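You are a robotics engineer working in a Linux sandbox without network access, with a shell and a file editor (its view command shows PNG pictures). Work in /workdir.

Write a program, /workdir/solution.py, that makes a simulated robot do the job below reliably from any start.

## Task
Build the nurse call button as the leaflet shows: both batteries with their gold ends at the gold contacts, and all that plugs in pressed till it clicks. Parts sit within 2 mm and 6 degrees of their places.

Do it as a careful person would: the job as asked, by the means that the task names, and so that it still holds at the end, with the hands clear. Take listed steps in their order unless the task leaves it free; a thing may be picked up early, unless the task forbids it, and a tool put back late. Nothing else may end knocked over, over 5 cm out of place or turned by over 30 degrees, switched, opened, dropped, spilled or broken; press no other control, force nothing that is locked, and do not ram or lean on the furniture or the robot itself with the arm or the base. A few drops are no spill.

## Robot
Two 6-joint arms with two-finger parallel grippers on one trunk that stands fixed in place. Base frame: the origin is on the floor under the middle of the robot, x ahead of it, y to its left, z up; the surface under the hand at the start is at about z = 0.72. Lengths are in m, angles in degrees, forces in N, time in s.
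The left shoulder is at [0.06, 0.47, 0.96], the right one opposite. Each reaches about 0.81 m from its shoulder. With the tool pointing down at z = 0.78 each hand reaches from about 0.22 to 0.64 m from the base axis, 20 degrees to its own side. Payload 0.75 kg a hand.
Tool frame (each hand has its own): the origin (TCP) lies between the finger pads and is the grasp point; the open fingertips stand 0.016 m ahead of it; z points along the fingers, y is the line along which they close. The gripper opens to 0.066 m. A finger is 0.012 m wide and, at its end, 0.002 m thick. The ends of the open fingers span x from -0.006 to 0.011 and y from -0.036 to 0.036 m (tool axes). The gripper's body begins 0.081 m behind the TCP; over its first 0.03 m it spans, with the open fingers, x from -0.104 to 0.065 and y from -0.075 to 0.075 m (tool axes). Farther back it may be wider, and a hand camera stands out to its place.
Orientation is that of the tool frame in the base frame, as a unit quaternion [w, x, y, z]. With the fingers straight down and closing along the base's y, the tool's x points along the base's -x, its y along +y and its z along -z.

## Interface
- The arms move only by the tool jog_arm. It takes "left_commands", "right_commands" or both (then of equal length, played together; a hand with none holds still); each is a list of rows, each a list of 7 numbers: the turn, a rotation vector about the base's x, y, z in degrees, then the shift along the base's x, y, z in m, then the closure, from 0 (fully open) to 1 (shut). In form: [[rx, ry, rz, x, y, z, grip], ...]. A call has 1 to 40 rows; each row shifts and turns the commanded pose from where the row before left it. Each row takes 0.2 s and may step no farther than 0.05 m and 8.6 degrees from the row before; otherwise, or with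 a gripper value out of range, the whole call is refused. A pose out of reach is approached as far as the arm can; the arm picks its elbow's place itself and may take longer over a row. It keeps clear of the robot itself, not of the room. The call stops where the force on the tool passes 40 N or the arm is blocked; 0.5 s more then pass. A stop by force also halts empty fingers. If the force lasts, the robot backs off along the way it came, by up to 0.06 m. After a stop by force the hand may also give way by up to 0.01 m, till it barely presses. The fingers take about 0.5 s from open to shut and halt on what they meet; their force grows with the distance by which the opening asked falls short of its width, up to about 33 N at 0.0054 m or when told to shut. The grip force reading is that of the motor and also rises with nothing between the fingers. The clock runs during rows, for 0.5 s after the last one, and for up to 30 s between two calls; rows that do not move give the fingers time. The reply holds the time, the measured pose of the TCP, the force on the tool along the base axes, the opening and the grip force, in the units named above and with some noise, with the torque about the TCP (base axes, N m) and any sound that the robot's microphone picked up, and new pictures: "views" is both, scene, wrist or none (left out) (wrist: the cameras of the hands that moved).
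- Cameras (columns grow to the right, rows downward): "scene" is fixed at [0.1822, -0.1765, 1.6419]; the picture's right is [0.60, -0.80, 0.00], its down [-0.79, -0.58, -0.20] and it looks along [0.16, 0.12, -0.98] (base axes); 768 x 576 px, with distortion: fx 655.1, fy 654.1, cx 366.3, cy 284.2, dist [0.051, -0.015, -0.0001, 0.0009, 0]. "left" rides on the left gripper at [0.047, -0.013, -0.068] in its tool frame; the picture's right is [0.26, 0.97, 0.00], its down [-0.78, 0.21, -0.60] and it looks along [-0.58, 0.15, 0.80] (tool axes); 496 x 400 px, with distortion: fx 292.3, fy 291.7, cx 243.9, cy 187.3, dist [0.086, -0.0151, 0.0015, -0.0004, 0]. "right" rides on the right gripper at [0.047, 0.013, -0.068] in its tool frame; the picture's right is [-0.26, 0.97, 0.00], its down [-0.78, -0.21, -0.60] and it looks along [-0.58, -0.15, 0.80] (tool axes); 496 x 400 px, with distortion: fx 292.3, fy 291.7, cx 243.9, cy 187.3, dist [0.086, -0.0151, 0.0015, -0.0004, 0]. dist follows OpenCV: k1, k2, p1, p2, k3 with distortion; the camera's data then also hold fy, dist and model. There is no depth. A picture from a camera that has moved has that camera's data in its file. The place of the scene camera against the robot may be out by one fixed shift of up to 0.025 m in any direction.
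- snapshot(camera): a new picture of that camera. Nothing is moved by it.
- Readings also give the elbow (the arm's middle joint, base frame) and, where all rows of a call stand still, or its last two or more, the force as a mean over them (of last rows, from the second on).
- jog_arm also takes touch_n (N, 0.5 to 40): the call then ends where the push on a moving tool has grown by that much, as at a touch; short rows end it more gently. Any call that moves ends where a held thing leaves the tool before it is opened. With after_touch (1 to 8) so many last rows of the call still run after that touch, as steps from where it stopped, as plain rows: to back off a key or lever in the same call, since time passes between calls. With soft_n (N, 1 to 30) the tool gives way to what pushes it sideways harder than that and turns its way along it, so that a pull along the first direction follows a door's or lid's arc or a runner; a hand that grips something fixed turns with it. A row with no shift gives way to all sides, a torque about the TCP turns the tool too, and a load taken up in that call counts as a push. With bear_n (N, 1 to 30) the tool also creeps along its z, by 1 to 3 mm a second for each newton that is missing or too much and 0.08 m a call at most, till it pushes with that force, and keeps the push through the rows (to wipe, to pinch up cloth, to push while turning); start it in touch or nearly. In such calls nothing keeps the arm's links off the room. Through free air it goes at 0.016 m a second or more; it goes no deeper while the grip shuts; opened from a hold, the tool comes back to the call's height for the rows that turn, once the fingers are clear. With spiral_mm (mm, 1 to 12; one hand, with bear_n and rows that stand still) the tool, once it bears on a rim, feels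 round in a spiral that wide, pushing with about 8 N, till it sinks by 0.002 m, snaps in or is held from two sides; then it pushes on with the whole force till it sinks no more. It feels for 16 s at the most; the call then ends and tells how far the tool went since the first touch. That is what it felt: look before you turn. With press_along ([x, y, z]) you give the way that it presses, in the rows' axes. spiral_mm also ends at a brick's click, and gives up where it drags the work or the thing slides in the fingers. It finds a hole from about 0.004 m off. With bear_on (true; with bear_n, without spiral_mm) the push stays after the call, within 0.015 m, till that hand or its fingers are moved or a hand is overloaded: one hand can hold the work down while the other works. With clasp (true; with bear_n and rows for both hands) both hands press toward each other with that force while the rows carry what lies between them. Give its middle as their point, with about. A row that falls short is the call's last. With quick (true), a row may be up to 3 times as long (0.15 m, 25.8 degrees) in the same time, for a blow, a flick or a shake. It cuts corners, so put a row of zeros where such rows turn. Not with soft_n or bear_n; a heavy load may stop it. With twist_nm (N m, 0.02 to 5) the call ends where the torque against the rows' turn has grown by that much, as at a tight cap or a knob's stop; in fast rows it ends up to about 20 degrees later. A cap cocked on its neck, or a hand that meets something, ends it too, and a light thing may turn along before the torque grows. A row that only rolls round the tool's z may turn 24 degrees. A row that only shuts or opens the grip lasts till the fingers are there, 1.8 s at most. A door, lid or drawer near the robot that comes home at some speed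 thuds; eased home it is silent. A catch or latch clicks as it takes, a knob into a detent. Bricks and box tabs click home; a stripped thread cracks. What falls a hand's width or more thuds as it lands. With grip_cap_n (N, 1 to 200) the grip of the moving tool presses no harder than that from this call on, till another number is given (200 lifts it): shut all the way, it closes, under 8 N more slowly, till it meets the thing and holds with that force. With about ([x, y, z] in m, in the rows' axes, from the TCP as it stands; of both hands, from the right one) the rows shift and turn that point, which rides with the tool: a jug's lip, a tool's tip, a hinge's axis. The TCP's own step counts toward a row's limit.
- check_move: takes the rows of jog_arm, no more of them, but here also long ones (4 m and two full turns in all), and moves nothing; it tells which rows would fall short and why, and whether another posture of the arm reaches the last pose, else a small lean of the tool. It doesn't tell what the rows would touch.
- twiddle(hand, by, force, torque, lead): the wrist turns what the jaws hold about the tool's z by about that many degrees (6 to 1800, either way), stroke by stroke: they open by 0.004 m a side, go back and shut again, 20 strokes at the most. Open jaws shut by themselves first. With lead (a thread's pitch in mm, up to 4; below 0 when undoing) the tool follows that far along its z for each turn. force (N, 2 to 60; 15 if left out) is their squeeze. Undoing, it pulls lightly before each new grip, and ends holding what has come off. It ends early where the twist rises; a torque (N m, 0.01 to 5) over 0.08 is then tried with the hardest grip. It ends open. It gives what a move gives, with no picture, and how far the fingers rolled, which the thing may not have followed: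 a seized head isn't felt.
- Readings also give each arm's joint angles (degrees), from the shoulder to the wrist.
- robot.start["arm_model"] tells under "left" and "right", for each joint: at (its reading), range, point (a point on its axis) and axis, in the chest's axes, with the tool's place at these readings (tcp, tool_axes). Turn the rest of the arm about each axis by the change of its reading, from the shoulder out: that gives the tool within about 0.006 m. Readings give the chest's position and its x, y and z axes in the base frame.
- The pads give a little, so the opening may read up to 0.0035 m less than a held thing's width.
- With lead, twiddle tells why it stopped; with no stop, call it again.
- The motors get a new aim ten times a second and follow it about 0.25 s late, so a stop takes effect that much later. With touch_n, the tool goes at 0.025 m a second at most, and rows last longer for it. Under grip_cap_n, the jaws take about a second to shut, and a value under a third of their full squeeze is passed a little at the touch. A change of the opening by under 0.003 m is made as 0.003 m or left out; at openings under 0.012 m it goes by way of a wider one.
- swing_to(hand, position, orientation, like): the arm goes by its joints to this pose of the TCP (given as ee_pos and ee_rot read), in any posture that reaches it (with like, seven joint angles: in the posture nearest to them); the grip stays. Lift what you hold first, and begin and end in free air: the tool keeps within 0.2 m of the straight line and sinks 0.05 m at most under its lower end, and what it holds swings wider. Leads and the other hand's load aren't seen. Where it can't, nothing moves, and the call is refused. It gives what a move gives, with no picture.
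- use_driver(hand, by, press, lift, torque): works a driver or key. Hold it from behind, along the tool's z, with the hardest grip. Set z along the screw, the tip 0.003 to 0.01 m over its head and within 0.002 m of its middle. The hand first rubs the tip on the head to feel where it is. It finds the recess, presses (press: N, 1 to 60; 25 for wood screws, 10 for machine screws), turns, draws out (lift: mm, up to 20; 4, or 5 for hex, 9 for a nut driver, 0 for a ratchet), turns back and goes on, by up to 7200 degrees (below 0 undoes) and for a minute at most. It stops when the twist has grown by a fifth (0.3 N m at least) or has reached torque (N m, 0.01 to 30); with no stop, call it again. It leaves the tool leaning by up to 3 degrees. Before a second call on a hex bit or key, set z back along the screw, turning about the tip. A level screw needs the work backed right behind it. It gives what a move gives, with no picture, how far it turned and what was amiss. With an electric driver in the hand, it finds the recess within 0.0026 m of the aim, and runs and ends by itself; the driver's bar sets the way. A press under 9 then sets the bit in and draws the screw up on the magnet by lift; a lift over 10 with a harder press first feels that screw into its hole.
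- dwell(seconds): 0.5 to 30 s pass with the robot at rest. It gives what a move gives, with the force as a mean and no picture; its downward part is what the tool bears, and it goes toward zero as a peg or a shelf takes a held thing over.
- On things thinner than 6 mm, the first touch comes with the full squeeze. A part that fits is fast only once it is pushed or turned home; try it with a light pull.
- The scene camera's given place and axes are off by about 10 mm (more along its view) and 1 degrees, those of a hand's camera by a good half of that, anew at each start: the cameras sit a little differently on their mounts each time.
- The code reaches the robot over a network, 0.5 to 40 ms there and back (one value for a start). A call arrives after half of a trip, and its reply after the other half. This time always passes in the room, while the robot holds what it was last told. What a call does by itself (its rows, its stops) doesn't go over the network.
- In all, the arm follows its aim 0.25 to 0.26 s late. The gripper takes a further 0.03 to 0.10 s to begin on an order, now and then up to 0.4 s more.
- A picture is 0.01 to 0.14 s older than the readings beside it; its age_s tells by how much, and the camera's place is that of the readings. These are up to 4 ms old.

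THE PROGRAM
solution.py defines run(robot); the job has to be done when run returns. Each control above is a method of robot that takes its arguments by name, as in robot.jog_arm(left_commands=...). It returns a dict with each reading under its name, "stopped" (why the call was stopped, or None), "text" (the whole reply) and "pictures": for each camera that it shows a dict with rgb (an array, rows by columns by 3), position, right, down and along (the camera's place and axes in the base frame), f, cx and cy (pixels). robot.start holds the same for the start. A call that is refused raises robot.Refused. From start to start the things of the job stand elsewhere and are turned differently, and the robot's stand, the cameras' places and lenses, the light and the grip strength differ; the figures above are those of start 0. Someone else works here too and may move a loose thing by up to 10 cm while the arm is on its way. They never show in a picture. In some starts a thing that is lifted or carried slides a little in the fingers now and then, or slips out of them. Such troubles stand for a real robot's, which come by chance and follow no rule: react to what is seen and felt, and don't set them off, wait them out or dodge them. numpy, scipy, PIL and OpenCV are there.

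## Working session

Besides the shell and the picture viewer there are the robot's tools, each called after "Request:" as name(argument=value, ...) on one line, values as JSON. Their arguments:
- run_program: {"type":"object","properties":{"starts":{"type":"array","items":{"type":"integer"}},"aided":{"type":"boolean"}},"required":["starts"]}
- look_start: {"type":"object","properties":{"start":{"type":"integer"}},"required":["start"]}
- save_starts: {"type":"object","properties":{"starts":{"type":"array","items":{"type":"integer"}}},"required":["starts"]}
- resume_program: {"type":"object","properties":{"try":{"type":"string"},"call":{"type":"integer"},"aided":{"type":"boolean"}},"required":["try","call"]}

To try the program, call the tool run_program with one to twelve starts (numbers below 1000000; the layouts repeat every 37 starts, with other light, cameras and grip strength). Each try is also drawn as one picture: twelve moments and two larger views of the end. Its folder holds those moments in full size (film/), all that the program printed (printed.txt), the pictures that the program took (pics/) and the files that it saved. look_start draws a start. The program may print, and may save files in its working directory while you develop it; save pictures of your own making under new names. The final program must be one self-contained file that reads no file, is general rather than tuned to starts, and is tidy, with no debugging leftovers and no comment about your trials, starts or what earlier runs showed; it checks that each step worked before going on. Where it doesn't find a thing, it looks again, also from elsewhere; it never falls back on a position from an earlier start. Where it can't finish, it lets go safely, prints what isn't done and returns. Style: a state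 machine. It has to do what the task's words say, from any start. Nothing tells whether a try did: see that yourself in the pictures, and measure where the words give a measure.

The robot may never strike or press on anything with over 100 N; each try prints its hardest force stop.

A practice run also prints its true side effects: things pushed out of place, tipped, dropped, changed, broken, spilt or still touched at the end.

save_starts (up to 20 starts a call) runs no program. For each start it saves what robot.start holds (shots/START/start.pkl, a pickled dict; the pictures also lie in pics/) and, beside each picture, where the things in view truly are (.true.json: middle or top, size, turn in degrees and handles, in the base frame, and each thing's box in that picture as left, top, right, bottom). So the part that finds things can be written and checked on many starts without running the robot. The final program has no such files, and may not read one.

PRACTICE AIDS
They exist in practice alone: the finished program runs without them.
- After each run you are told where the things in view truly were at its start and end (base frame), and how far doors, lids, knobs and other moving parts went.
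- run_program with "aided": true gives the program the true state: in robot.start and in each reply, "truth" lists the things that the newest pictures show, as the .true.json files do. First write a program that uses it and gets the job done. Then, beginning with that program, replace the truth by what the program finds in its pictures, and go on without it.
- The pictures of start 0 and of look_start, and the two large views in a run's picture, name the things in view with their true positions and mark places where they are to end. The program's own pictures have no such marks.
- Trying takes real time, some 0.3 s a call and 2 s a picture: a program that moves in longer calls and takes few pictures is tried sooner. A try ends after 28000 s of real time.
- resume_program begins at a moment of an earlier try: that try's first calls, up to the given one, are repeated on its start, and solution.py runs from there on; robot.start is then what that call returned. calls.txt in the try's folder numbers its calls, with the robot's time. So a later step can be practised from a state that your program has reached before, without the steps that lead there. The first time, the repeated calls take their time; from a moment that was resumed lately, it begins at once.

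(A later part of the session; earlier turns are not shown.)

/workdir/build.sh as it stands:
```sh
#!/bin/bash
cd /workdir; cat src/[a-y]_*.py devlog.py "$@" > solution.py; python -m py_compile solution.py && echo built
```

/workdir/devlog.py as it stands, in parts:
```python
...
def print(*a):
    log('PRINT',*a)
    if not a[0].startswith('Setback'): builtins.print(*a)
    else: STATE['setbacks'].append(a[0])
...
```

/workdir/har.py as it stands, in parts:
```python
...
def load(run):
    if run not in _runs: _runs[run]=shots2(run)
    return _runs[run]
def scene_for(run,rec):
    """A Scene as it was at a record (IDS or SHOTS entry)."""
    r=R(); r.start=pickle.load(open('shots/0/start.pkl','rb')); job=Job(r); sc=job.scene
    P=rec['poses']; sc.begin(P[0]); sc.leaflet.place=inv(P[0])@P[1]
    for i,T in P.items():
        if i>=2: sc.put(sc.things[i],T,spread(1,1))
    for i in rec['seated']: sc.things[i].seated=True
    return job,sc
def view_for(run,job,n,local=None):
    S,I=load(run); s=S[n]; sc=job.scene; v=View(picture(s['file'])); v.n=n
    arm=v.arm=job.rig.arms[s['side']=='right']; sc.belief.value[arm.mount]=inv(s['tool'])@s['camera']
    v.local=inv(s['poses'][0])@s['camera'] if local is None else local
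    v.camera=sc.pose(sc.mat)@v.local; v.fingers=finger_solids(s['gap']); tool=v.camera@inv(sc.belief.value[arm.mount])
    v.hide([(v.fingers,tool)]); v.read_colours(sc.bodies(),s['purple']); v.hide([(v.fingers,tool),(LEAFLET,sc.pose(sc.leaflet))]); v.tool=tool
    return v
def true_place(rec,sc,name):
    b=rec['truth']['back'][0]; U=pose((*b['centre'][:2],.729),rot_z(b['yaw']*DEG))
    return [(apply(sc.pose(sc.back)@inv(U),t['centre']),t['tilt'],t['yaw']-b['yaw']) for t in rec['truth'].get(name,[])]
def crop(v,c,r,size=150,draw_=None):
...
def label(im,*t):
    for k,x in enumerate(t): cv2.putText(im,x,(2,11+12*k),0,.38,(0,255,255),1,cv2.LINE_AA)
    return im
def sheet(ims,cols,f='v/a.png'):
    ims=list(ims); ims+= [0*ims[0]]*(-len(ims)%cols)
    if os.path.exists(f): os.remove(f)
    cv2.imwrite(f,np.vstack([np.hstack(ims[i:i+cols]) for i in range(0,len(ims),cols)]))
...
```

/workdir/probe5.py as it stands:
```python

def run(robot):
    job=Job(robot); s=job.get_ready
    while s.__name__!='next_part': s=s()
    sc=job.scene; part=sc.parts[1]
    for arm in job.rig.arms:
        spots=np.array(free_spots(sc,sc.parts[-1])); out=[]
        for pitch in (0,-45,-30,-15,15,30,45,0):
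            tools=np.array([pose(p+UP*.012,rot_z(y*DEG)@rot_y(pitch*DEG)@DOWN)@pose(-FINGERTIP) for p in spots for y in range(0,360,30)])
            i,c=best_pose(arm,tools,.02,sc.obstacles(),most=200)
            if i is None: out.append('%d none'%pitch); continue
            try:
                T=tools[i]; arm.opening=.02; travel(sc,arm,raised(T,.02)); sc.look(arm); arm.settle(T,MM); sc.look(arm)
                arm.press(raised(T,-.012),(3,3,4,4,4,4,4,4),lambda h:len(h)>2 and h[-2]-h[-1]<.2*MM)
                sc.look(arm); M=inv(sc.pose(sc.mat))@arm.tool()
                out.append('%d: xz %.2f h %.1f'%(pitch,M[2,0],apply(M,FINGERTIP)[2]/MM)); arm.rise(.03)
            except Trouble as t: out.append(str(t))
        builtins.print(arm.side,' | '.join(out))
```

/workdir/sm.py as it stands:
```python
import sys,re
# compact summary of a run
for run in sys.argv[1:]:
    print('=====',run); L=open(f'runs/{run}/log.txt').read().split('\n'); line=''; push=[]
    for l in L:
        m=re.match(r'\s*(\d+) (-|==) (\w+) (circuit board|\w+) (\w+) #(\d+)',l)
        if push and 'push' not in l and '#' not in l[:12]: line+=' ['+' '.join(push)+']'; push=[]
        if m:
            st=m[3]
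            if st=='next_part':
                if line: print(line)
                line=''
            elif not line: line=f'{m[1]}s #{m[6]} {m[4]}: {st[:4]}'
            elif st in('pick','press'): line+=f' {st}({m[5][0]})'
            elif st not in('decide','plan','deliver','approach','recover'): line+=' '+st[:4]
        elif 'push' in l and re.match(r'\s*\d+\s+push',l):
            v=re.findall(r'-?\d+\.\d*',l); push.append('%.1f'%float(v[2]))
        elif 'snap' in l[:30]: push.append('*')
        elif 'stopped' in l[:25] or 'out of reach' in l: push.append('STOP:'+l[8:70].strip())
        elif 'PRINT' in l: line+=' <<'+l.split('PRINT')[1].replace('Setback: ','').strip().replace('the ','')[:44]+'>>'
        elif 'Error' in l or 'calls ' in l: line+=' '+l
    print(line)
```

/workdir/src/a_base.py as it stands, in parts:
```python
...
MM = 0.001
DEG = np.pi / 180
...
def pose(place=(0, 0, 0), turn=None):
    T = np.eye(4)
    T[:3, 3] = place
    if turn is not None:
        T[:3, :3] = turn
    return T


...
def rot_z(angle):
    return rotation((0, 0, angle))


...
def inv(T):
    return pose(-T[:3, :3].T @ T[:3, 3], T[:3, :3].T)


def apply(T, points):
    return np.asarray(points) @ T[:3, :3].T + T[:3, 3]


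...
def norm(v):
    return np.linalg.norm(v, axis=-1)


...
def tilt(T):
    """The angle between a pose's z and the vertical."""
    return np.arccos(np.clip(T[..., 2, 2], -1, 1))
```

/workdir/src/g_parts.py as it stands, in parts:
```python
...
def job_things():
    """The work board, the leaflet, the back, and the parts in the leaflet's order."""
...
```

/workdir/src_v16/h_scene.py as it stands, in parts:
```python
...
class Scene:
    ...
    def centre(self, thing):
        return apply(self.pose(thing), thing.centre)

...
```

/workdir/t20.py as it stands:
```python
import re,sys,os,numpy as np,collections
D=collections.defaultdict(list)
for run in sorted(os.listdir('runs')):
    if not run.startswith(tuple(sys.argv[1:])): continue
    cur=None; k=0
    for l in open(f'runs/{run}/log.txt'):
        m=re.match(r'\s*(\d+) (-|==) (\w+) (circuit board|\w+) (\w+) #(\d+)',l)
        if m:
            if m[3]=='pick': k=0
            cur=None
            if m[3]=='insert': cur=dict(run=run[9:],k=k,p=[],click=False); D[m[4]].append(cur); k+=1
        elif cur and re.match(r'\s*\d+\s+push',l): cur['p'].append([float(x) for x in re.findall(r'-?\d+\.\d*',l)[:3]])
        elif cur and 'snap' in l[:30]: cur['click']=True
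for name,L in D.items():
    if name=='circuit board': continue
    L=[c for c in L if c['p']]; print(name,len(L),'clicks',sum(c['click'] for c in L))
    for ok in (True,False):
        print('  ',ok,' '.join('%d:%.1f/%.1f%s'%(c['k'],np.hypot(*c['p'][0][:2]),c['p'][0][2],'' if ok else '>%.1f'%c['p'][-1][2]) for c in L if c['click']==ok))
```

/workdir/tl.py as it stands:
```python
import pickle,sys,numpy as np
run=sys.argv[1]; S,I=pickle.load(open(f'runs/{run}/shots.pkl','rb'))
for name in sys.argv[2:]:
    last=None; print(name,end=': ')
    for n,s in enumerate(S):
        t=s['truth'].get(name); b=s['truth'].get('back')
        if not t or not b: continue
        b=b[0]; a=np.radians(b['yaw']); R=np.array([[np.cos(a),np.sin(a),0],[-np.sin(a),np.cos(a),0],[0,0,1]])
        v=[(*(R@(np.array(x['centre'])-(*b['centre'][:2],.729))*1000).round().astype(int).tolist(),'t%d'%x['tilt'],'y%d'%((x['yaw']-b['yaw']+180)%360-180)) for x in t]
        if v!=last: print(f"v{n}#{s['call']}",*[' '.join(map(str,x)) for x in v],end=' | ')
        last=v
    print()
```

```bash
cd /workdir && sed -i "s/while s.__name__!='next_part': s=s()/while not job.surveyed: s=s()/" probe5.py && ./build.sh probe5.py; python sm.py 027_start10 027_start4 | cut -c1-300; grep -n "insert buzzer" -A45 runs/027_start10/log.txt | grep -v "work board\|back ok" | cut -c1-170
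```

```text
built
===== 027_start10
0s #0 None: get_ find surv
58s #19 circuit board: exam pick(l) inse [0.8 0.7 0.7] chec
133s #60 buzzer: exam pick(r) inse [2.6 0.5 0.4 0.4 0.3 0.4] chec insp press(r) [6.8 6.7 6.5 6.4 6.6]
===== 027_start4
0s #0 None: get_ find surv
50s #19 circuit board: exam pick(l) inse [6.1 6.1 5.9] inse [0.3 -0.0 -0.1] chec
132s #73 buzzer: exam pick(l) inse [2.3 0.4 -2.9 * -6.1 -6.1] chec
179s #103 lamp: exam pick(l) inse [2.5 0.5 -1.6 * -5.1 -5.1] chec
231s #139 radio: exam pick(l) inse [1.6 0.1 -3.6 * -5.6 -5.5] chec
290s #176 switch: sear exam pick(l) inse [3.8 2.5 1.1 -0.8 * -3.7 -3.5] chec
338s #210 battery: exam pick(r) inse [1.3 -0.2 -1.6 * -5.6 -5.6] chec
388s #246 battery: exam pick(r) inse [2.6 1.1 -0.3 * -5.0 -4.8] chec
438s #281 circuit board: insp
445s #283 buzzer: insp
447s #285 lamp: insp
450s #287 radio: insp pick(l) stra chec
486s #307 switch: insp
489s #309 battery: insp
492s #311 battery: insp
496s #313 cover: exam pick(l) inse [-1.4 -2.6 -2.9 -2.9 -3.7 * -4.2 -4.1] chec
549s #350 lens: exam pick(l) inse [-1.5 -4.7 -5.4 * -6.6 -6.5] chec
597s #384 key: exam pick(r) inse [1.0 -3.5 * -4.6 -4.2] chec
665s #420 None: fini <<The call button is built.>>
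168: 169 - insert buzzer right #75 cpu 50   [-0.7 -0.2  0.9] [-0.6  1.4  0.7]
171- 171    v23 circuit board ok 199/234 s2.3 [-0.5 -0.2 -0.1] [ 0.1 -0.2  0.1]
172- 171    v23 buzzer ok 43/48 s0.6 [ 0.  -0.  -0.1] [-0.1 -0.4 -0.2]
173- 174    settle [-1.1 -1.2 -4.3] -> [ 0.1  0.3 -0.4] [ 0.5 -0.1  0.3] 3
174- 175      push 4 [1.6 1.5 2.6] [-0.1 -0.3 -0.3] F [-1.6 -1.2  2.1] gap 14.8
175- 176      push 8 [0.4 1.3 0.5] [-0.2  0.2 -0.2] F [-0.7 -2.7  5.9] gap 14.8
176- 177      push 12 [0.7 1.3 0.4] [0.  0.1 0.2] F [ 4.3  4.3 13.7] gap 14.8
177- 178      push 16 [0.7 1.4 0.4] [0.1 0.1 0.1] F [ 1.3 -0.8 16.1] gap 14.8
178- 180      push 19 [0.7 1.6 0.3] [ 0.3  0.1 -0.1] F [-0.5 -2.3 19.5] gap 14.8
179- 182      push None [0.1 1.4 0.4] [ 0.4  0.6 -0.5] F [-0.1 -1.6  0.5] gap 14.8
182- 182    v24 circuit board ok 203/235 s1.4 [-0.5 -0.9 -0.1] [ 0.1 -0.2  0. ]
183- 182    v24 buzzer ok 37/49 s0.6 [ 0.  -0.   0.2] [-0.3 -0.1 -0.3]
184- 187 - check buzzer right #90 cpu 51   
187- 188    v25 circuit board ok 215/275 s1.2 [ 0.2  0.1 -0.1] [ 0.  -0.3  0. ]
188- 188    v25 buzzer BAD 37/68 s8.1 [-4.1 -0.   1.5] [ -0.8 -14.2   0.2]
189- 188 - inspect buzzer right #92 cpu 52   
192- 190    v26 circuit board ok 257/282 s1.7 [ 0.4 -0.1 -0.1] [ 0.1 -0.1 -0. ]
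193- 190    v26 buzzer ok 32/48 s3.2 [ 0.1  0.5 -6. ] [-1.5  0.6  0. ]
194- 190 - decide buzzer right #94 cpu 53 U[-40.4  -0.5  16.4] tilt 2 yaw -0 | err [-0.4  9.5 -4.6] tilt 152 yaw -19 [ 0.6 -1.9  1.6 -0. ] 
195- 190 - press buzzer right #94 cpu 53   
198- 197    v27 circuit board ok 238/251 s2.0 [0.5 0.  0.1] [-0.   0.1 -0.1]
199- 199    settle [ -0.4  -0.6 -11.1] -> [ 0.2 -0.5 -0.5] [-0.2 -0.  -0. ] 2
200- 200      push 5 [0.6 1.8 6.8] [ 0.5 -0.1 -0.1] F [-8.8 -7.5  8.6] gap 7.4
201- 202      push 10 [0.  0.1 6.7] [-0.   0.3 -0.1] F [-4.8 -5.5  8.9] gap 7.2
202- 203      push 15 [ 0.1 -0.4  6.5] [-0.1  0.3 -0.2] F [ 1.2  2.3 13.1] gap 7.4
203- 204      push 19 [ 0.2 -0.4  6.4] [-0.1  0.2 -0.1] F [-2.6 -1.9 18.1] gap 7.4
204- 205      push 23 [ 0.  -0.2  6.6] [-0.1  0.3 -0.1] F [0.8 1.4 1.6] gap 7.4
```

Request:
run_program(starts=[4,10], aided=true)

```text
start 4: the program ran to its end; ended at 275 s after 196 calls; force stops 0; side effects: none; picture: runs/028_start4/film.png
truly, at the start (base frame, m): circuit board middle [0.495, 0.2, 0.741], turned -90.0 degrees; signal lamp middle [0.373, 0.269, 0.736], turned 82.0 degrees; round buzzer middle [0.364, 0.168, 0.735], turned -177.0 degrees; push switch middle [0.424, 0.124, 0.736], turned -95.0 degrees; radio module middle [0.277, 0.226, 0.735], turned -119.0 degrees; battery cell middle [0.358, -0.173, 0.736], turned -7.0 degrees; battery cell middle [0.515, -0.238, 0.736], turned -42.0 degrees; call unit cover middle [0.32, 0.029, 0.742], turned 94.0 degrees; round call key middle [0.285, -0.147, 0.737], turned -105.0 degrees; lamp lens middle [0.34, -0.109, 0.737], turned 4.0 degrees; purple work board middle [0.41, 0.015, 0.728], turned -90.0 degrees; call unit back middle [0.46, 0.015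, 0.739], turned -90.0 degrees; call button leaflet middle [0.645, 0.015, 0.853], turned -90.0 degrees
truly, at the end (base frame, m): circuit board middle [0.495, 0.2, 0.741], turned -90.0 degrees; signal lamp middle [0.373, 0.269, 0.736], turned 82.0 degrees; round buzzer middle [0.364, 0.168, 0.735], turned -177.0 degrees; push switch middle [0.424, 0.124, 0.736], turned -95.0 degrees; radio module middle [0.277, 0.226, 0.735], turned -119.0 degrees; battery cell middle [0.358, -0.174, 0.736], turned -7.0 degrees; battery cell middle [0.514, -0.239, 0.736], turned -42.0 degrees; call unit cover middle [0.32, 0.029, 0.742], turned 94.0 degrees; round call key middle [0.285, -0.147, 0.737], turned -105.0 degrees; lamp lens middle [0.34, -0.109, 0.737], turned 4.0 degrees; call unit back middle [0.46, 0.015, 0.739], turned -90.0 degrees; purple work board middle [0.41, 0.015, 0.728], turned -90.0 degrees; call button leaflet middle [0.645, 0.015, 0.853], turned -90.0 degrees
left 0: xz 0.00 h 0.7 | -45: xz -0.70 h 5.0 | -30: xz -0.49 h 3.6 | -15: xz -0.25 h 2.3 | 15: xz 0.26 h 2.1 | 30: xz 0.50 h 3.6 | 45: xz 0.71 h 5.3 | 0: xz 0.00 h 0.8
right 0: xz 0.00 h 1.9 | -45: xz -0.70 h 5.0 | -30: xz -0.49 h 3.5 | -15: xz -0.25 h 1.6 | 15: xz 0.26 h 2.3 | 30: xz 0.50 h 3.9 | 45: xz 0.71 h 6.2 | 0: xz 0.00 h 1.1

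start 10: the program ran to its end; ended at 283 s after 199 calls; force stops 0; side effects: none; picture: runs/028_start10/film.png
truly, at the start (base frame, m): circuit board middle [0.495, 0.1, 0.741], turned -90.0 degrees; signal lamp middle [0.306, 0.164, 0.736], turned -109.0 degrees; round buzzer middle [0.404, -0.13, 0.735], turned -53.0 degrees; push switch middle [0.378, 0.08, 0.736], turned -15.0 degrees; radio module middle [0.29, 0.11, 0.735], turned -166.0 degrees; battery cell middle [0.412, -0.301, 0.736], turned -83.0 degrees; battery cell middle [0.276, -0.361, 0.736], turned 167.0 degrees; call unit cover middle [0.306, -0.109, 0.742], turned 104.0 degrees; round call key middle [0.466, -0.232, 0.737], turned -44.0 degrees; lamp lens middle [0.514, -0.308, 0.737], turned 49.0 degrees; purple work board middle [0.41, -0.085, 0.728], turned -90.0 degrees; call unit back middle [0.46, -0.085, 0.739], turned -90.0 degrees; call button leaflet middle [0.652, -0.112, 0.853], turned -90.0 degrees
truly, at the end (base frame, m): circuit board middle [0.495, 0.1, 0.741], turned -90.0 degrees; signal lamp middle [0.306, 0.164, 0.736], turned -109.0 degrees; round buzzer middle [0.404, -0.13, 0.735], turned -53.0 degrees; push switch middle [0.378, 0.08, 0.736], turned -15.0 degrees; radio module middle [0.29, 0.11, 0.735], turned -166.0 degrees; battery cell middle [0.412, -0.301, 0.736], turned -83.0 degrees; battery cell middle [0.276, -0.361, 0.736], turned 167.0 degrees; call unit cover middle [0.306, -0.109, 0.742], turned 104.0 degrees; round call key middle [0.466, -0.232, 0.737], turned -44.0 degrees; purple work board middle [0.41, -0.085, 0.728], turned -90.0 degrees; call unit back middle [0.46, -0.085, 0.739], turned -90.0 degrees; call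 button leaflet middle [0.652, -0.112, 0.853], turned -90.0 degrees
left 0: xz 0.01 h 3.1 | -45: xz -0.70 h 5.1 | -30: xz -0.50 h 3.5 | -15: xz -0.25 h 2.0 | 15: xz 0.27 h 2.5 | 30: xz 0.50 h 4.0 | 45: xz 0.70 h 5.7 | 0: xz 0.00 h 0.5
right 0: xz 0.01 h 0.7 | -45: xz -0.70 h 5.1 | -30: xz -0.49 h 3.4 | -15: xz -0.26 h 1.7 | 15: xz 0.26 h 2.2 | 30: xz 0.50 h 4.0 | 45: xz 0.71 h 5.5 | 0: xz 0.00 h 0.4
```

```bash
cd /workdir && python tl.py 027_start10 buzzer | cut -c1-600; grep "buzzer" runs/027_start10/log.txt | head -24 | cut -c1-170; cat > t26.py <<'EOF'
from har import *
# crops of a part (believed pose drawn) over given views of a run:  run part n n n ...
run,name=sys.argv[1:3]; S,I=load(run); ims=[]
NM=[t.name for t in job_things()]; i=NM.index(name.rstrip('2').replace('_',' '))+name.endswith('2')
for n in map(int,sys.argv[3:]):
    job,sc=scene_for(run,S[n]); v=view_for(run,job,n); p=sc.things[i]
    c=sc.centre(p) if i in S[n]['poses'] else true_place(S[n],sc,p.name)[0][0]
    ims.append(label(crop(v,c,p.radius*1.2+.012,250,((p.solids,sc.pose(p)),[(v.fingers,v.tool)]) if i in S[n]['poses'] else None),f'v{n}'))
sheet(ims,6)
EOF
python t26.py 027_start10 buzzer 19 20 21 23 24 25 26 27
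```

```text
  12     id4 buzzer [2] merit -0.24 odd 0.15 sure 1 U[-251.2 -152.5    7.8] tilt 90 yaw 47 | err [-296.2  -96.5    1.8] tilt 0 yaw 37 0.5s
  12     id5 buzzer [2] merit -0.35 odd 0.00 sure 0 U[-202.6 -176.9    6. ] tilt 0 yaw 89 | err [-247.6 -120.9    0. ] tilt 0 yaw 37 0.3s
  12     id6 buzzer [2] merit -1.25 odd 0.30 sure 0 U[-240.  -183.1    9.5] tilt 154 yaw 1 | err [-285.  -127.1    3.5] tilt 0 yaw 37 0.5s
  19     id11 buzzer [3] merit 0.00 odd 0.15 sure 1 U[ -56.4 -149.2    6. ] tilt 180 yaw 89 | err [-101.4  -93.2   -0. ] tilt 0 yaw 37 0.5s
  19     id12 buzzer [3] merit 0.35 odd 0.30 sure 0 U[ -82.8 -214.3   -0.1] tilt 143 yaw 59 | err [-127.8 -158.3   -6.1] tilt 0 yaw 37 0.5s
  19     id13 buzzer [3] merit -0.52 odd 0.15 sure 1 U[ -54.4 -162.7    7.8] tilt 90 yaw -166 | err [ -99.4 -106.7    1.8] tilt 0 yaw 37 0.5s
  27     id18 buzzer [4] merit 0.55 odd 0.30 sure 0 U[  22.4 -125.3   10.2] tilt 137 yaw -9 | err [-22.6 -69.3   4.2] tilt 0 yaw 37 0.3s
  27     id19 buzzer [4] merit 0.55 odd 0.30 sure 0 U[   7.5 -128.4   11.1] tilt 128 yaw -52 | err [-37.5 -72.4   5.1] tilt 0 yaw 37 0.3s
  27     id20 buzzer [4] merit 0.61 odd 0.30 sure 0 U[ -15.3 -134.1   10.9] tilt 128 yaw 66 | err [-60.3 -78.1   4.9] tilt 0 yaw 37 0.3s
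  40     id34 buzzer [5] merit 0.21 odd 0.15 sure 0 U[ 65.8 -15.7  12.8] tilt 174 yaw 90 | err [20.8 40.3  6.8] tilt 0 yaw 37 0.4s
  40     id35 buzzer [5] merit 0.03 odd 0.15 sure 0 U[68.1  8.  14.4] tilt 90 yaw -15 | err [23.1 64.   8.4] tilt 0 yaw 37 0.3s
  40     id36 buzzer [5] merit -0.07 odd 0.15 sure 0 U[45.4 11.  17.5] tilt 87 yaw -49 | err [ 0.4 67.  11.5] tilt 0 yaw 37 0.3s
  47     id45 buzzer [6] merit 1.23 odd 0.00 sure 1 U[ 44.9 -56.1   5.9] tilt 0 yaw 90 | err [-0.1 -0.1 -0.1] tilt 0 yaw 37 0.5s
  58     id55 buzzer [7] merit 1.49 odd 0.00 sure 1 U[ 45.  -56.3   6. ] tilt 1 yaw 90 | err [-0.  -0.3 -0. ] tilt 0 yaw 37 0.7s
  85     id64 buzzer [8] none 0.0s
  85     id65 buzzer [8] none 0.0s
  85     id66 buzzer [8] none 0.0s
 133 - examine buzzer left #60 cpu 44   
 136     id70 buzzer [18] merit 1.50 odd 0.00 sure 1 U[ 45.5 -55.9   5.7] tilt 0 yaw 90 | err [ 0.5  0.1 -0.3] tilt 0 yaw 37 0.7s
 136    v18 buzzer ok 43/46 s0.2 [ 0.  -0.  -0.1] [-0.1 -0.1 -0. ]
 136 - decide buzzer left #62 cpu 48 U[ 45.5 -55.9   5.6] tilt 1 yaw 90 | err [ 0.5  0.1 -0.4] tilt 0 yaw 37 [102.4 -12.7   0.4  -0. ] 
 136 - plan buzzer left #62 cpu 48   
 136 - pick buzzer right #62 cpu 49   
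 153    v19 buzzer ok 48/48 s0.7 [ 0.1 -0.4 -0.2] [ 0.1  0.2 -0. ]Traceback (most recent call last):
  File "/workdir/tl.py", line 2, in <module>
    run=sys.argv[1]; S,I=pickle.load(open(f'runs/{run}/shots.pkl','rb'))
                                     ~~~~^^^^^^^^^^^^^^^^^^^^^^^^^^^^^^
FileNotFoundError: [Errno 2] No such file or directory: 'runs/027_start10/shots.pkl'
Traceback (most recent call last):
  File "/workdir/t26.py", line 3, in <module>
    run,name=sys.argv[1:3]; S,I=load(run); ims=[]
                                ~~~~^^^^^
  File "/workdir/har.py", line 7, in load
    if run not in _runs: _runs[run]=shots2(run)
                                    ~~~~~~^^^^^
  File "/workdir/cal4.py", line 9, in shots2
    S,I=pickle.load(open(f'/workdir/runs/{run}/shots.pkl','rb'))
                    ~~~~^^^^^^^^^^^^^^^^^^^^^^^^^^^^^^^^^^^^^^^
FileNotFoundError: [Errno 2] No such file or directory: '/workdir/runs/027_start10/shots.pkl'
```

View /workdir/v/a.png

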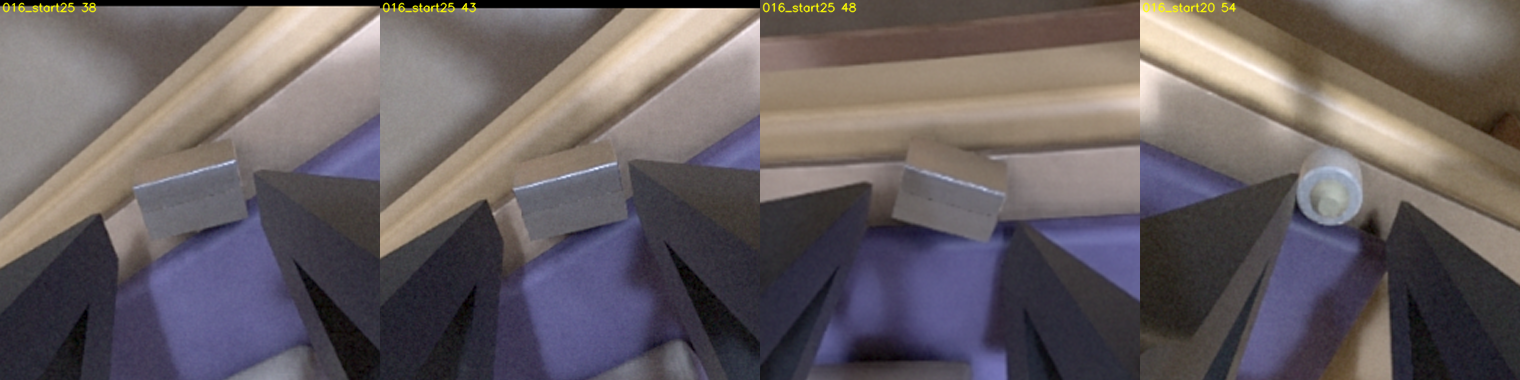

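```bash
cd /workdir && python - <<'EOF'
import glob,cv2,numpy as np
F=sorted(glob.glob('runs/027_start10/pics/*.png'),key=lambda f:int(f.split('/')[-1].split('_')[0]))[-5:]
print(F)
ims=[]
for f in F:
    im=cv2.imread(f).astype(np.float32); im=(255*(im/np.percentile(im,99.5)).clip(0,1)**.6).astype(np.uint8)
    ims.append(cv2.resize(im[70:250,160:340],None,fx=1.7,fy=1.7,interpolation=cv2.INTER_CUBIC))
cv2.imwrite('v/b.png',np.hstack(ims))
EOF
python t20.py 016 | tail -40 | cut -c1-200
```

```text
['runs/027_start10/pics/096_right.png', 'runs/027_start10/pics/108_right.png', 'runs/027_start10/pics/112_right.png', 'runs/027_start10/pics/115_right.png', 'runs/027_start10/pics/117_right.png']
buzzer 12 clicks 12
   True 1:0.1/-1.9 0:0.4/2.6 0:0.9/1.6 0:0.9/0.7 0:0.6/0.5 0:0.1/1.2 0:1.0/1.1 0:0.5/1.4 0:0.7/2.8 0:0.4/0.9 0:0.8/0.5 0:2.5/3.6
   False 
lamp 12 clicks 10
   True 1:1.0/1.1 0:1.0/0.3 0:1.7/2.7 0:0.2/0.6 0:2.1/0.5 0:0.4/0.6 0:1.7/2.1 0:0.2/1.4 0:0.4/1.7 0:1.1/-1.3
   False 0:2.3/-2.3>-7.4 0:1.1/0.8>-9.2
radio 16 clicks 6
   True 0:1.0/1.3 0:1.3/1.3 0:1.5/1.8 0:1.3/3.4 2:0.9/2.3 0:1.5/1.5
   False 0:0.1/2.7>1.2 1:0.5/2.8>1.6 2:0.7/2.8>2.8 3:2.5/3.1>3.1 4:1.3/3.8>2.0 5:2.1/3.8>3.4 0:3.1/2.8>2.5 1:3.2/2.5>2.5 0:3.2/4.0>4.1 1:1.4/3.1>3.2
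switch 4 clicks 4
   True 0:1.3/2.0 0:1.1/1.9 0:1.8/2.4 0:0.9/1.3
   False 
battery 8 clicks 8
   True 0:1.1/1.1 0:0.9/0.3 0:2.1/3.0 0:1.0/2.3 0:0.6/0.9 0:3.2/3.1 0:1.1/4.1 0:1.0/2.7
   False 
cover 10 clicks 4
   True 0:0.7/0.0 0:1.7/0.4 0:1.8/0.3 0:0.7/0.4
   False 0:0.8/6.1>6.2 1:1.3/5.8>5.9 2:4.0/6.5>6.5 3:1.1/5.3>3.4 4:2.6/6.2>6.3 5:0.6/4.5>4.7
lens 7 clicks 3
   True 1:0.7/-0.1 0:0.4/0.0 0:0.8/0.1
   False 0:1.0/0.8>1.0 1:0.5/0.6>-4.0 2:1.9/1.9>-3.7 0:0.9/-0.8>1.2
key 4 clicks 4
   True 0:0.7/0.5 0:2.0/1.9 0:0.4/-2.3 0:1.3/1.0
   False 
```

View /workdir/v/b.png

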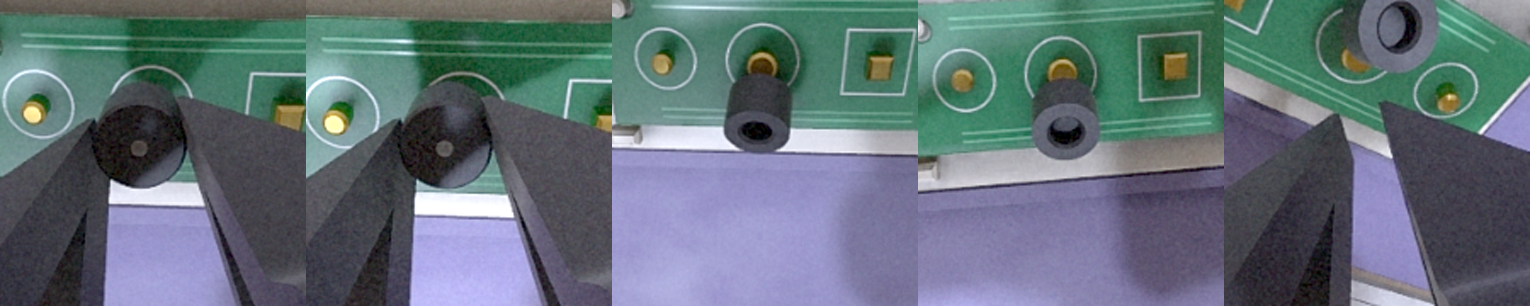

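```bash
cd /workdir && cat > t27.py <<'EOF'
from har import *
# false (or true) leads of a part with merit over a limit: crops
name,lim,want=sys.argv[1],float(sys.argv[2]),sys.argv[3]=='true'; NM=[t.name for t in job_things()]; ims=[]
for run in sys.argv[4:]:
    S,I=load(run); seen=[]
    for k,r in enumerate(I):
        if NM[r['part']]!=name or r['merit'] is None or r['merit']<lim or name not in r['truth'] or 'back' not in r['truth']: continue
        b=r['truth']['back'][0]; U=pose((*b['centre'][:2],.729),rot_z(b['yaw']*DEG)); t=r['truth'][name][0]; c=apply(r['poses'][2]@inv(U),t['centre'])
        p=job_things()[r['part']]; g=apply(r['pose'],p.centre); true=norm((c-g)[:2])<.012
        if true!=want or want and c[2]>r['poses'][0][2,3]+.003 or sum(norm(g-s)<.01 for s in seen)>=1+2*want: continue
        seen.append(g); job,sc=scene_for(run,r); v=view_for(run,job,*r['views'][0]); u=apply(inv(r['poses'][0]),g)/MM
        ims.append(label(crop(v,g,.03,150,((p.solids,r['pose']),[])),f"{run[9:]} id{k} {r['merit']:.2f} n{len(r['views'])}",'%.0f %.0f %.0f t%.0f'%(*u,tilt(r['pose'])/DEG)))
print(len(ims)); sheet(ims[:50],10)
EOF
python t27.py radio 0.75 false $(cd runs; ls -d 016_*)
```

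```text
53
```

View /workdir/v/a.png

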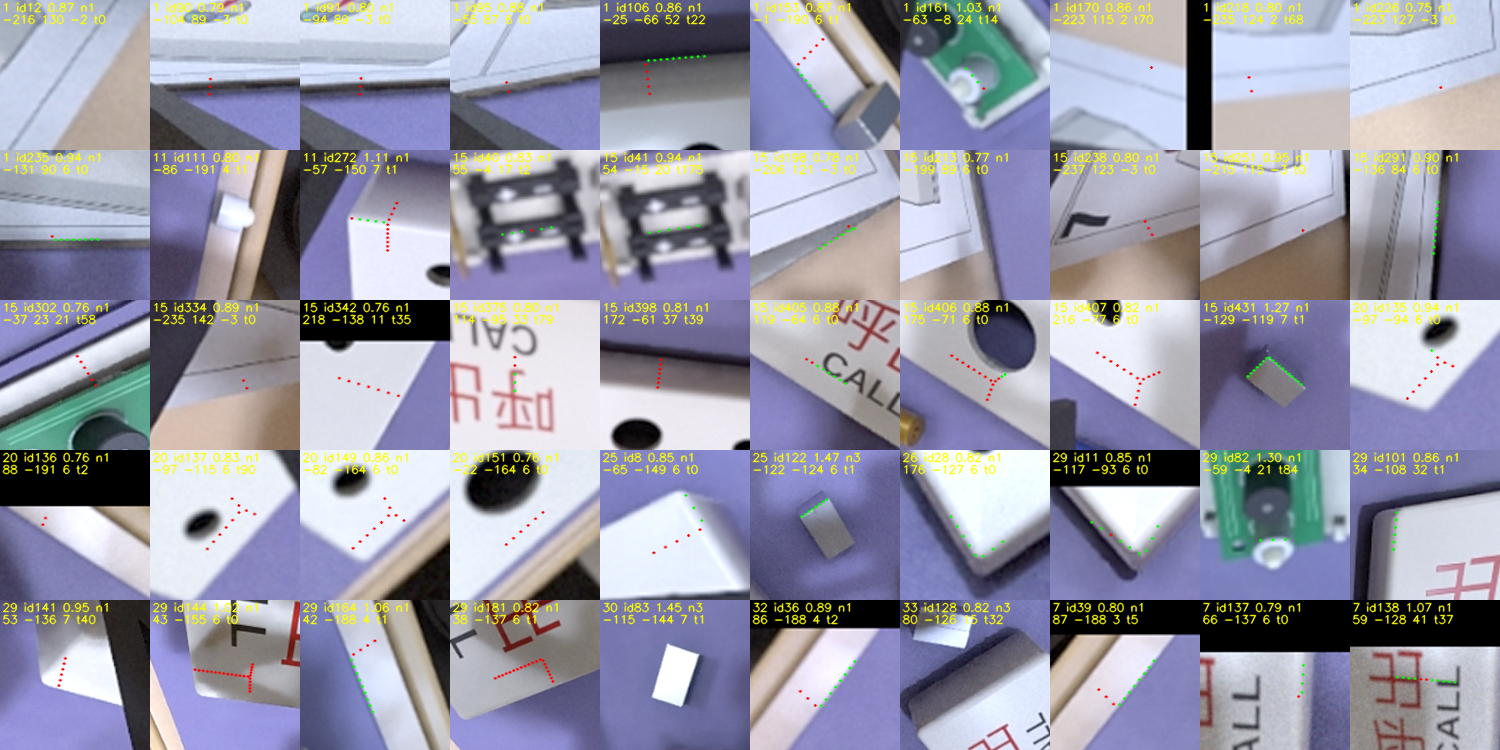

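```bash
cd /workdir && sed -i "s/((p.solids,r\['pose'\]),\[\])/((p.solids,r['pose']),sc.bodies(p))/; s/p=job_things()\[r\['part'\]\]; g=/p=job_things()[r['part']]; g=/; s/job,sc=scene_for(run,r); v=/job,sc=scene_for(run,r); p=sc.things[r['part']]; v=/; s/crop(v,g,.03,150/crop(v,g,.024,150/" t27.py && sed -i 's/>=1+2\*want/>=1+7*want/' t27.py && python t27.py radio -5 true 016_start1 016_start7 016_start29 016_start25 016_start32 016_start33
```

```text
41
```

View /workdir/v/a.png

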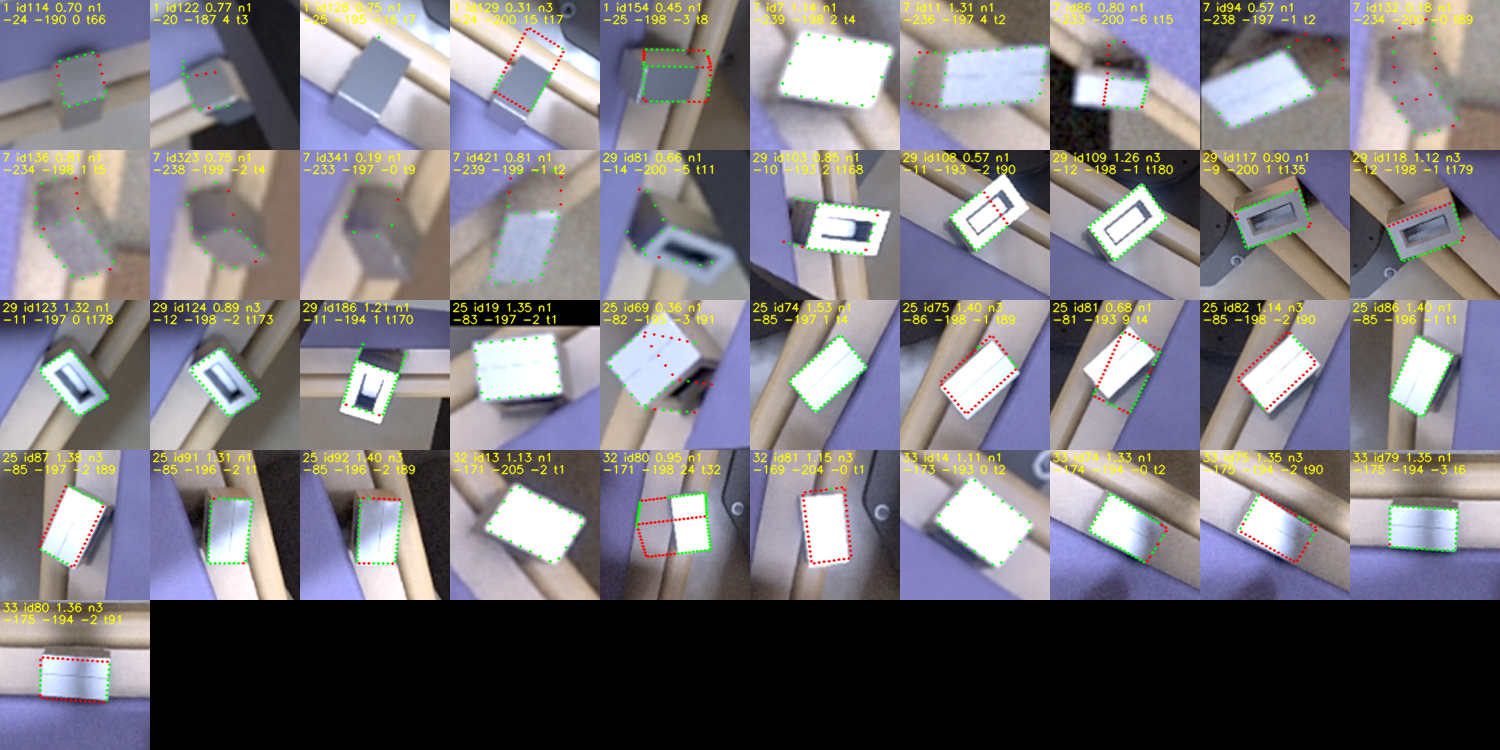

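```bash
cd /workdir && sed -i 's/crop(v,g,.024,150/crop(v,g,p.radius*1.2+.008,150/' t27.py && python t27.py lamp -5 true 016_start15 016_start20 016_start26 016_start11 && cp v/a.png v/b.png && python t27.py lamp 0.75 false $(cd runs; ls -d 016_*) && python -c "
import cv2,numpy as np,os
a=cv2.imread('v/b.png'); b=cv2.imread('v/a.png')[:300]; os.remove('v/a.png'); cv2.imwrite('v/a.png',np.vstack([a,b]))"; sed -n 1,174p src/b_shapes.py
```

```text
25
3


# ---------------------------------------------------------------- shapes

# Each paint's usual colour, then its tints against the work board's: the least and most brightness, red against
# green with its spread, blue against yellow with its spread.
COLOURS = {
    "purple": ((84, 78, 142), (-1.3, 0.6, 0.00, 0.045, 0.00, 0.07)),
    "table": ((160, 130, 118), (-1.2, 1.0, 0.10, 0.035, -0.63, 0.07)),
    "white": ((165, 166, 182), (-0.4, 1.4, -0.04, 0.05, -0.35, 0.10)),
    "cream": ((160, 155, 145), (-0.5, 1.2, -0.02, 0.06, -0.48, 0.11)),
    "grey": ((95, 95, 104), (-1.2, 1.5, -0.03, 0.06, -0.38, 0.12)),
    "black": ((26, 26, 33), (-4.0, -0.7, -0.05, 0.07, -0.28, 0.11)),
    "glossy": ((26, 26, 33), (-4.0, 0.1, -0.05, 0.07, -0.28, 0.11)),
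    "hole": ((30, 30, 45), (-4.0, -0.3, -0.03, 0.30, -0.30, 0.30)),
    "green": ((22, 92, 60), (-1.5, 0.5, -0.95, 0.28, -0.29, 0.15)),
    "gold": ((125, 92, 22), (-1.3, 0.9, 0.24, 0.10, -1.50, 0.30)),
    "blue": ((22, 50, 140), (-1.6, 0.5, -0.45, 0.18, 0.58, 0.22)),
    "red": ((140, 20, 28), (-1.9, 0.3, 1.45, 0.40, -1.10, 0.32)),
    "orange": ((175, 78, 18), (-1.4, 0.5, 0.67, 0.14, -1.85, 0.42)),
}
PAINT = {name: k for k, name in enumerate(COLOURS)}
LOG_COLOUR = np.log(np.array([colour for colour, _ in COLOURS.values()]) + 12)
TINTS = np.array([tint for _, tint in COLOURS.values()], np.float32)
BOX, CYLINDER, BALL = range(3)
PLAIN, MUTE, DRAWN, HOLLOW, SHINY = range(5)
CUBE = np.array([(x, y, z) for x in (-1, 1) for y in (-1, 1) for z in (-1, 1)], float)
FACES = [np.flatnonzero(CUBE[:, axis] == side) for axis in range(3) for side in (-1, 1)]
EDGES = [(*np.intersect1d(FACES[f], FACES[g]), f, g) for f in range(6) for g in range(f // 2 * 2 + 2, 6)]


class Solid:
    """A box (tapered if `corners` are given), an upright cylinder or an ellipsoid, given in mm.

    The style tells how it shows: PLAIN by its outline, MUTE too faintly to be tracked, DRAWN as a thin printed
    line, HOLLOW as the dark opening of a hole, SHINY by the edges of its broad faces, with any contrast.
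    """

    def __init__(self, kind, colour, centre, size, style=PLAIN, turn=None, corners=CUBE):
        self.kind, self.paint, self.style, self.corners = kind, PAINT[colour], style, corners
        self.frame = pose(np.array(centre) * MM, turn)
        self.half = np.array(size) * MM / 2
        faces = np.array([corners[face] for face in {BOX: FACES, CYLINDER: FACES[4:], BALL: FACES[4:]}[kind]])
        normals = unit(np.cross(faces[:, 1] - faces[:, 0], faces[:, 2] - faces[:, 0]))
        self.normals = normals * np.sign((normals * (faces[:, 0] - corners.mean(0))).sum(1))[:, None]
        self.levels = (self.normals * faces[:, 0]).sum(1)


def box(colour, x, y, z, length, width, style=PLAIN):
    return Solid(BOX, colour, (x, y, (z[0] + z[1]) / 2), (length, width, z[1] - z[0]), style)


def disc(colour, x, y, z, diameter, style=PLAIN):
    return Solid(CYLINDER, colour, (x, y, (z[0] + z[1]) / 2), (diameter, diameter, z[1] - z[0]), style)


def dome(colour, z, height, diameter):
    return Solid(BALL, colour, (0, 0, z), (diameter, diameter, 2 * height))


def wedge(colour, corners, style=PLAIN):
    low, high = corners.min(0), corners.max(0)
    return Solid(BOX, colour, (low + high) / 2, high - low, style, corners=(2 * corners - low - high) / (high - low))


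def outline(solid, eye, spacing):
    """Points and tangents, in the solid's unit coordinates, on the edges and limbs that `eye` may see."""
    eye = apply(inv(solid.frame), eye) / solid.half
    front = solid.normals @ eye > solid.levels
    points, tangents = [np.zeros((0, 3))], [np.zeros((0, 3))]

    def steps(length):
        n = int(np.clip(length / spacing, 1, 60))
        return (np.arange(n)[:, None] + 0.5) / n

    def add_line(start, way):
        length = norm(way * solid.half)
        if length > 1.2 * MM:
            points.append(start + steps(length) * way)
            tangents.append(np.broadcast_to(way, points[-1].shape))

    if solid.kind == BOX:
        broad = solid.normals @ unit(eye * solid.half) > 0.4
        for a, b, f, g in EDGES:
            if broad[f] or broad[g] if solid.style == SHINY else front[f] != front[g]:
                add_line(solid.corners[a], solid.corners[b] - solid.corners[a])
        return np.vstack(points), np.vstack(tangents)
    angle = 2 * np.pi * steps(max(2 * np.pi * solid.half[0], 10 * spacing))
    ring, rim = np.c_[np.cos(angle), np.sin(angle), 0 * angle], np.c_[-np.sin(angle), np.cos(angle), 0 * angle]
    if solid.kind == BALL:
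        far = norm(eye)
        side = unit(np.cross(eye, np.eye(3)[np.argmin(np.abs(eye))]))
        plane = np.array([side, np.cross(eye / far, side), eye / far])
        return ring @ plane * np.sqrt(1 - far ** -2) + eye / far ** 2, rim @ plane
    for end, seen in zip((-1, 1), front):
        keep = ((ring @ eye > 1) != seen) != (solid.style == HOLLOW)
        points.append(ring[keep] + end * UP)
        tangents.append(rim[keep])
    far = norm(eye[:2])
    if far > 1 and solid.style != HOLLOW:
        for a in np.arctan2(eye[1], eye[0]) + np.array([-1, 1]) * np.arccos(1 / far):
            add_line(np.array([np.cos(a), np.sin(a), -1]), 2 * UP)
    return np.vstack(points), np.vstack(tangents)


def cast(bodies, eye, rays):
    """For each unit ray from `eye`: how far the first solid is, its paint and its body's number.

    A body is a list of solids with a pose.
    """
    depth = np.full(len(rays), np.inf)
    paint, owner = np.full(len(rays), -1), np.full(len(rays), -1)
    for number, (solids, T) in enumerate(bodies):
        for solid in solids:
            frame = T @ solid.frame
            to_centre = frame[:3, 3] - eye
            near = np.flatnonzero(to_centre @ to_centre - (rays @ to_centre) ** 2 < solid.half @ solid.half)
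            if solid.style == DRAWN or not len(near):
                continue
            o = -to_centre @ frame[:3, :3] / solid.half
            d = rays[near] @ frame[:3, :3] / solid.half + 1e-9
            slope = solid.normals @ d.T
            meet = (solid.levels - solid.normals @ o)[:, None] / slope
            enter, leave = np.where(slope < 0, meet, 0).max(0), np.where(slope > 0, meet, np.inf).min(0)
            if solid.kind != BOX:
                o, d = o[:solid.kind + 1], d[:, :solid.kind + 1]
                a, b = (d * d).sum(1), d @ o
                root = np.sqrt(np.maximum(b * b - a * (o @ o - 1), 0))
                first, last = (-b - root) / a, (-b + root) / a
                if solid.style == HOLLOW:
                    leave = np.where((first < enter) & (last > leave), leave, 0)
                else:
                    enter, leave = np.maximum(enter, first), np.minimum(leave, last)
            hit = (enter < leave) & (enter < depth[near])
            depth[near[hit]], paint[near[hit]], owner[near[hit]] = enter[hit], solid.paint, number
    return depth, paint, owner


def distances(bodies, points, within=0.02):
    """How far each point is from the bodies, negative inside; exact up to `within`."""
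    result = np.full(len(points), within)
    low, high = points.min(0) - within, points.max(0) + within
    for solids, T in bodies:
        for solid in solids:
            frame = T @ solid.frame
            extent = np.abs(frame[:3, :3]) @ solid.half
            if solid.style in (DRAWN, HOLLOW) or (frame[:3, 3] + extent < low).any() or (frame[:3, 3] - extent > high).any():
                continue
            p = np.abs((points - frame[:3, 3]) @ frame[:3, :3])
            if solid.kind == BALL:
                far = norm(p / solid.half)
                result = np.minimum(result, (far - 1) * far / np.maximum(norm(p / solid.half ** 2), 1e-9))
                continue
            out = p - solid.half if solid.kind == BOX else np.c_[norm(p[:, :2]), p[:, 2]] - solid.half[1:]
            result = np.minimum(result, norm(np.maximum(out, 0)) + np.minimum(out.max(1), 0))
    return result


def skin(solids, spacing):
    """Points spread over the solids' surfaces."""
    points = []
    for solid in solids:
        if solid.style in (DRAWN, HOLLOW):
            continue
        grid = np.meshgrid(*[np.linspace(-1, 1, int(2 * half / spacing) + 2) for half in solid.half])
        p = np.stack(grid, -1).reshape(-1, 3)
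        p = p[np.abs(p).max(1) == 1]
        if solid.kind == BOX:
            p = ((1 + p[:, None] * CUBE) / 2).prod(2) @ solid.corners
        else:
            bent = p[:, :solid.kind + 1]
            bent[:] = unit(bent) * np.abs(bent).max(1, keepdims=True)
        points.append(apply(solid.frame, p * solid.half))
    return np.vstack(points)
```

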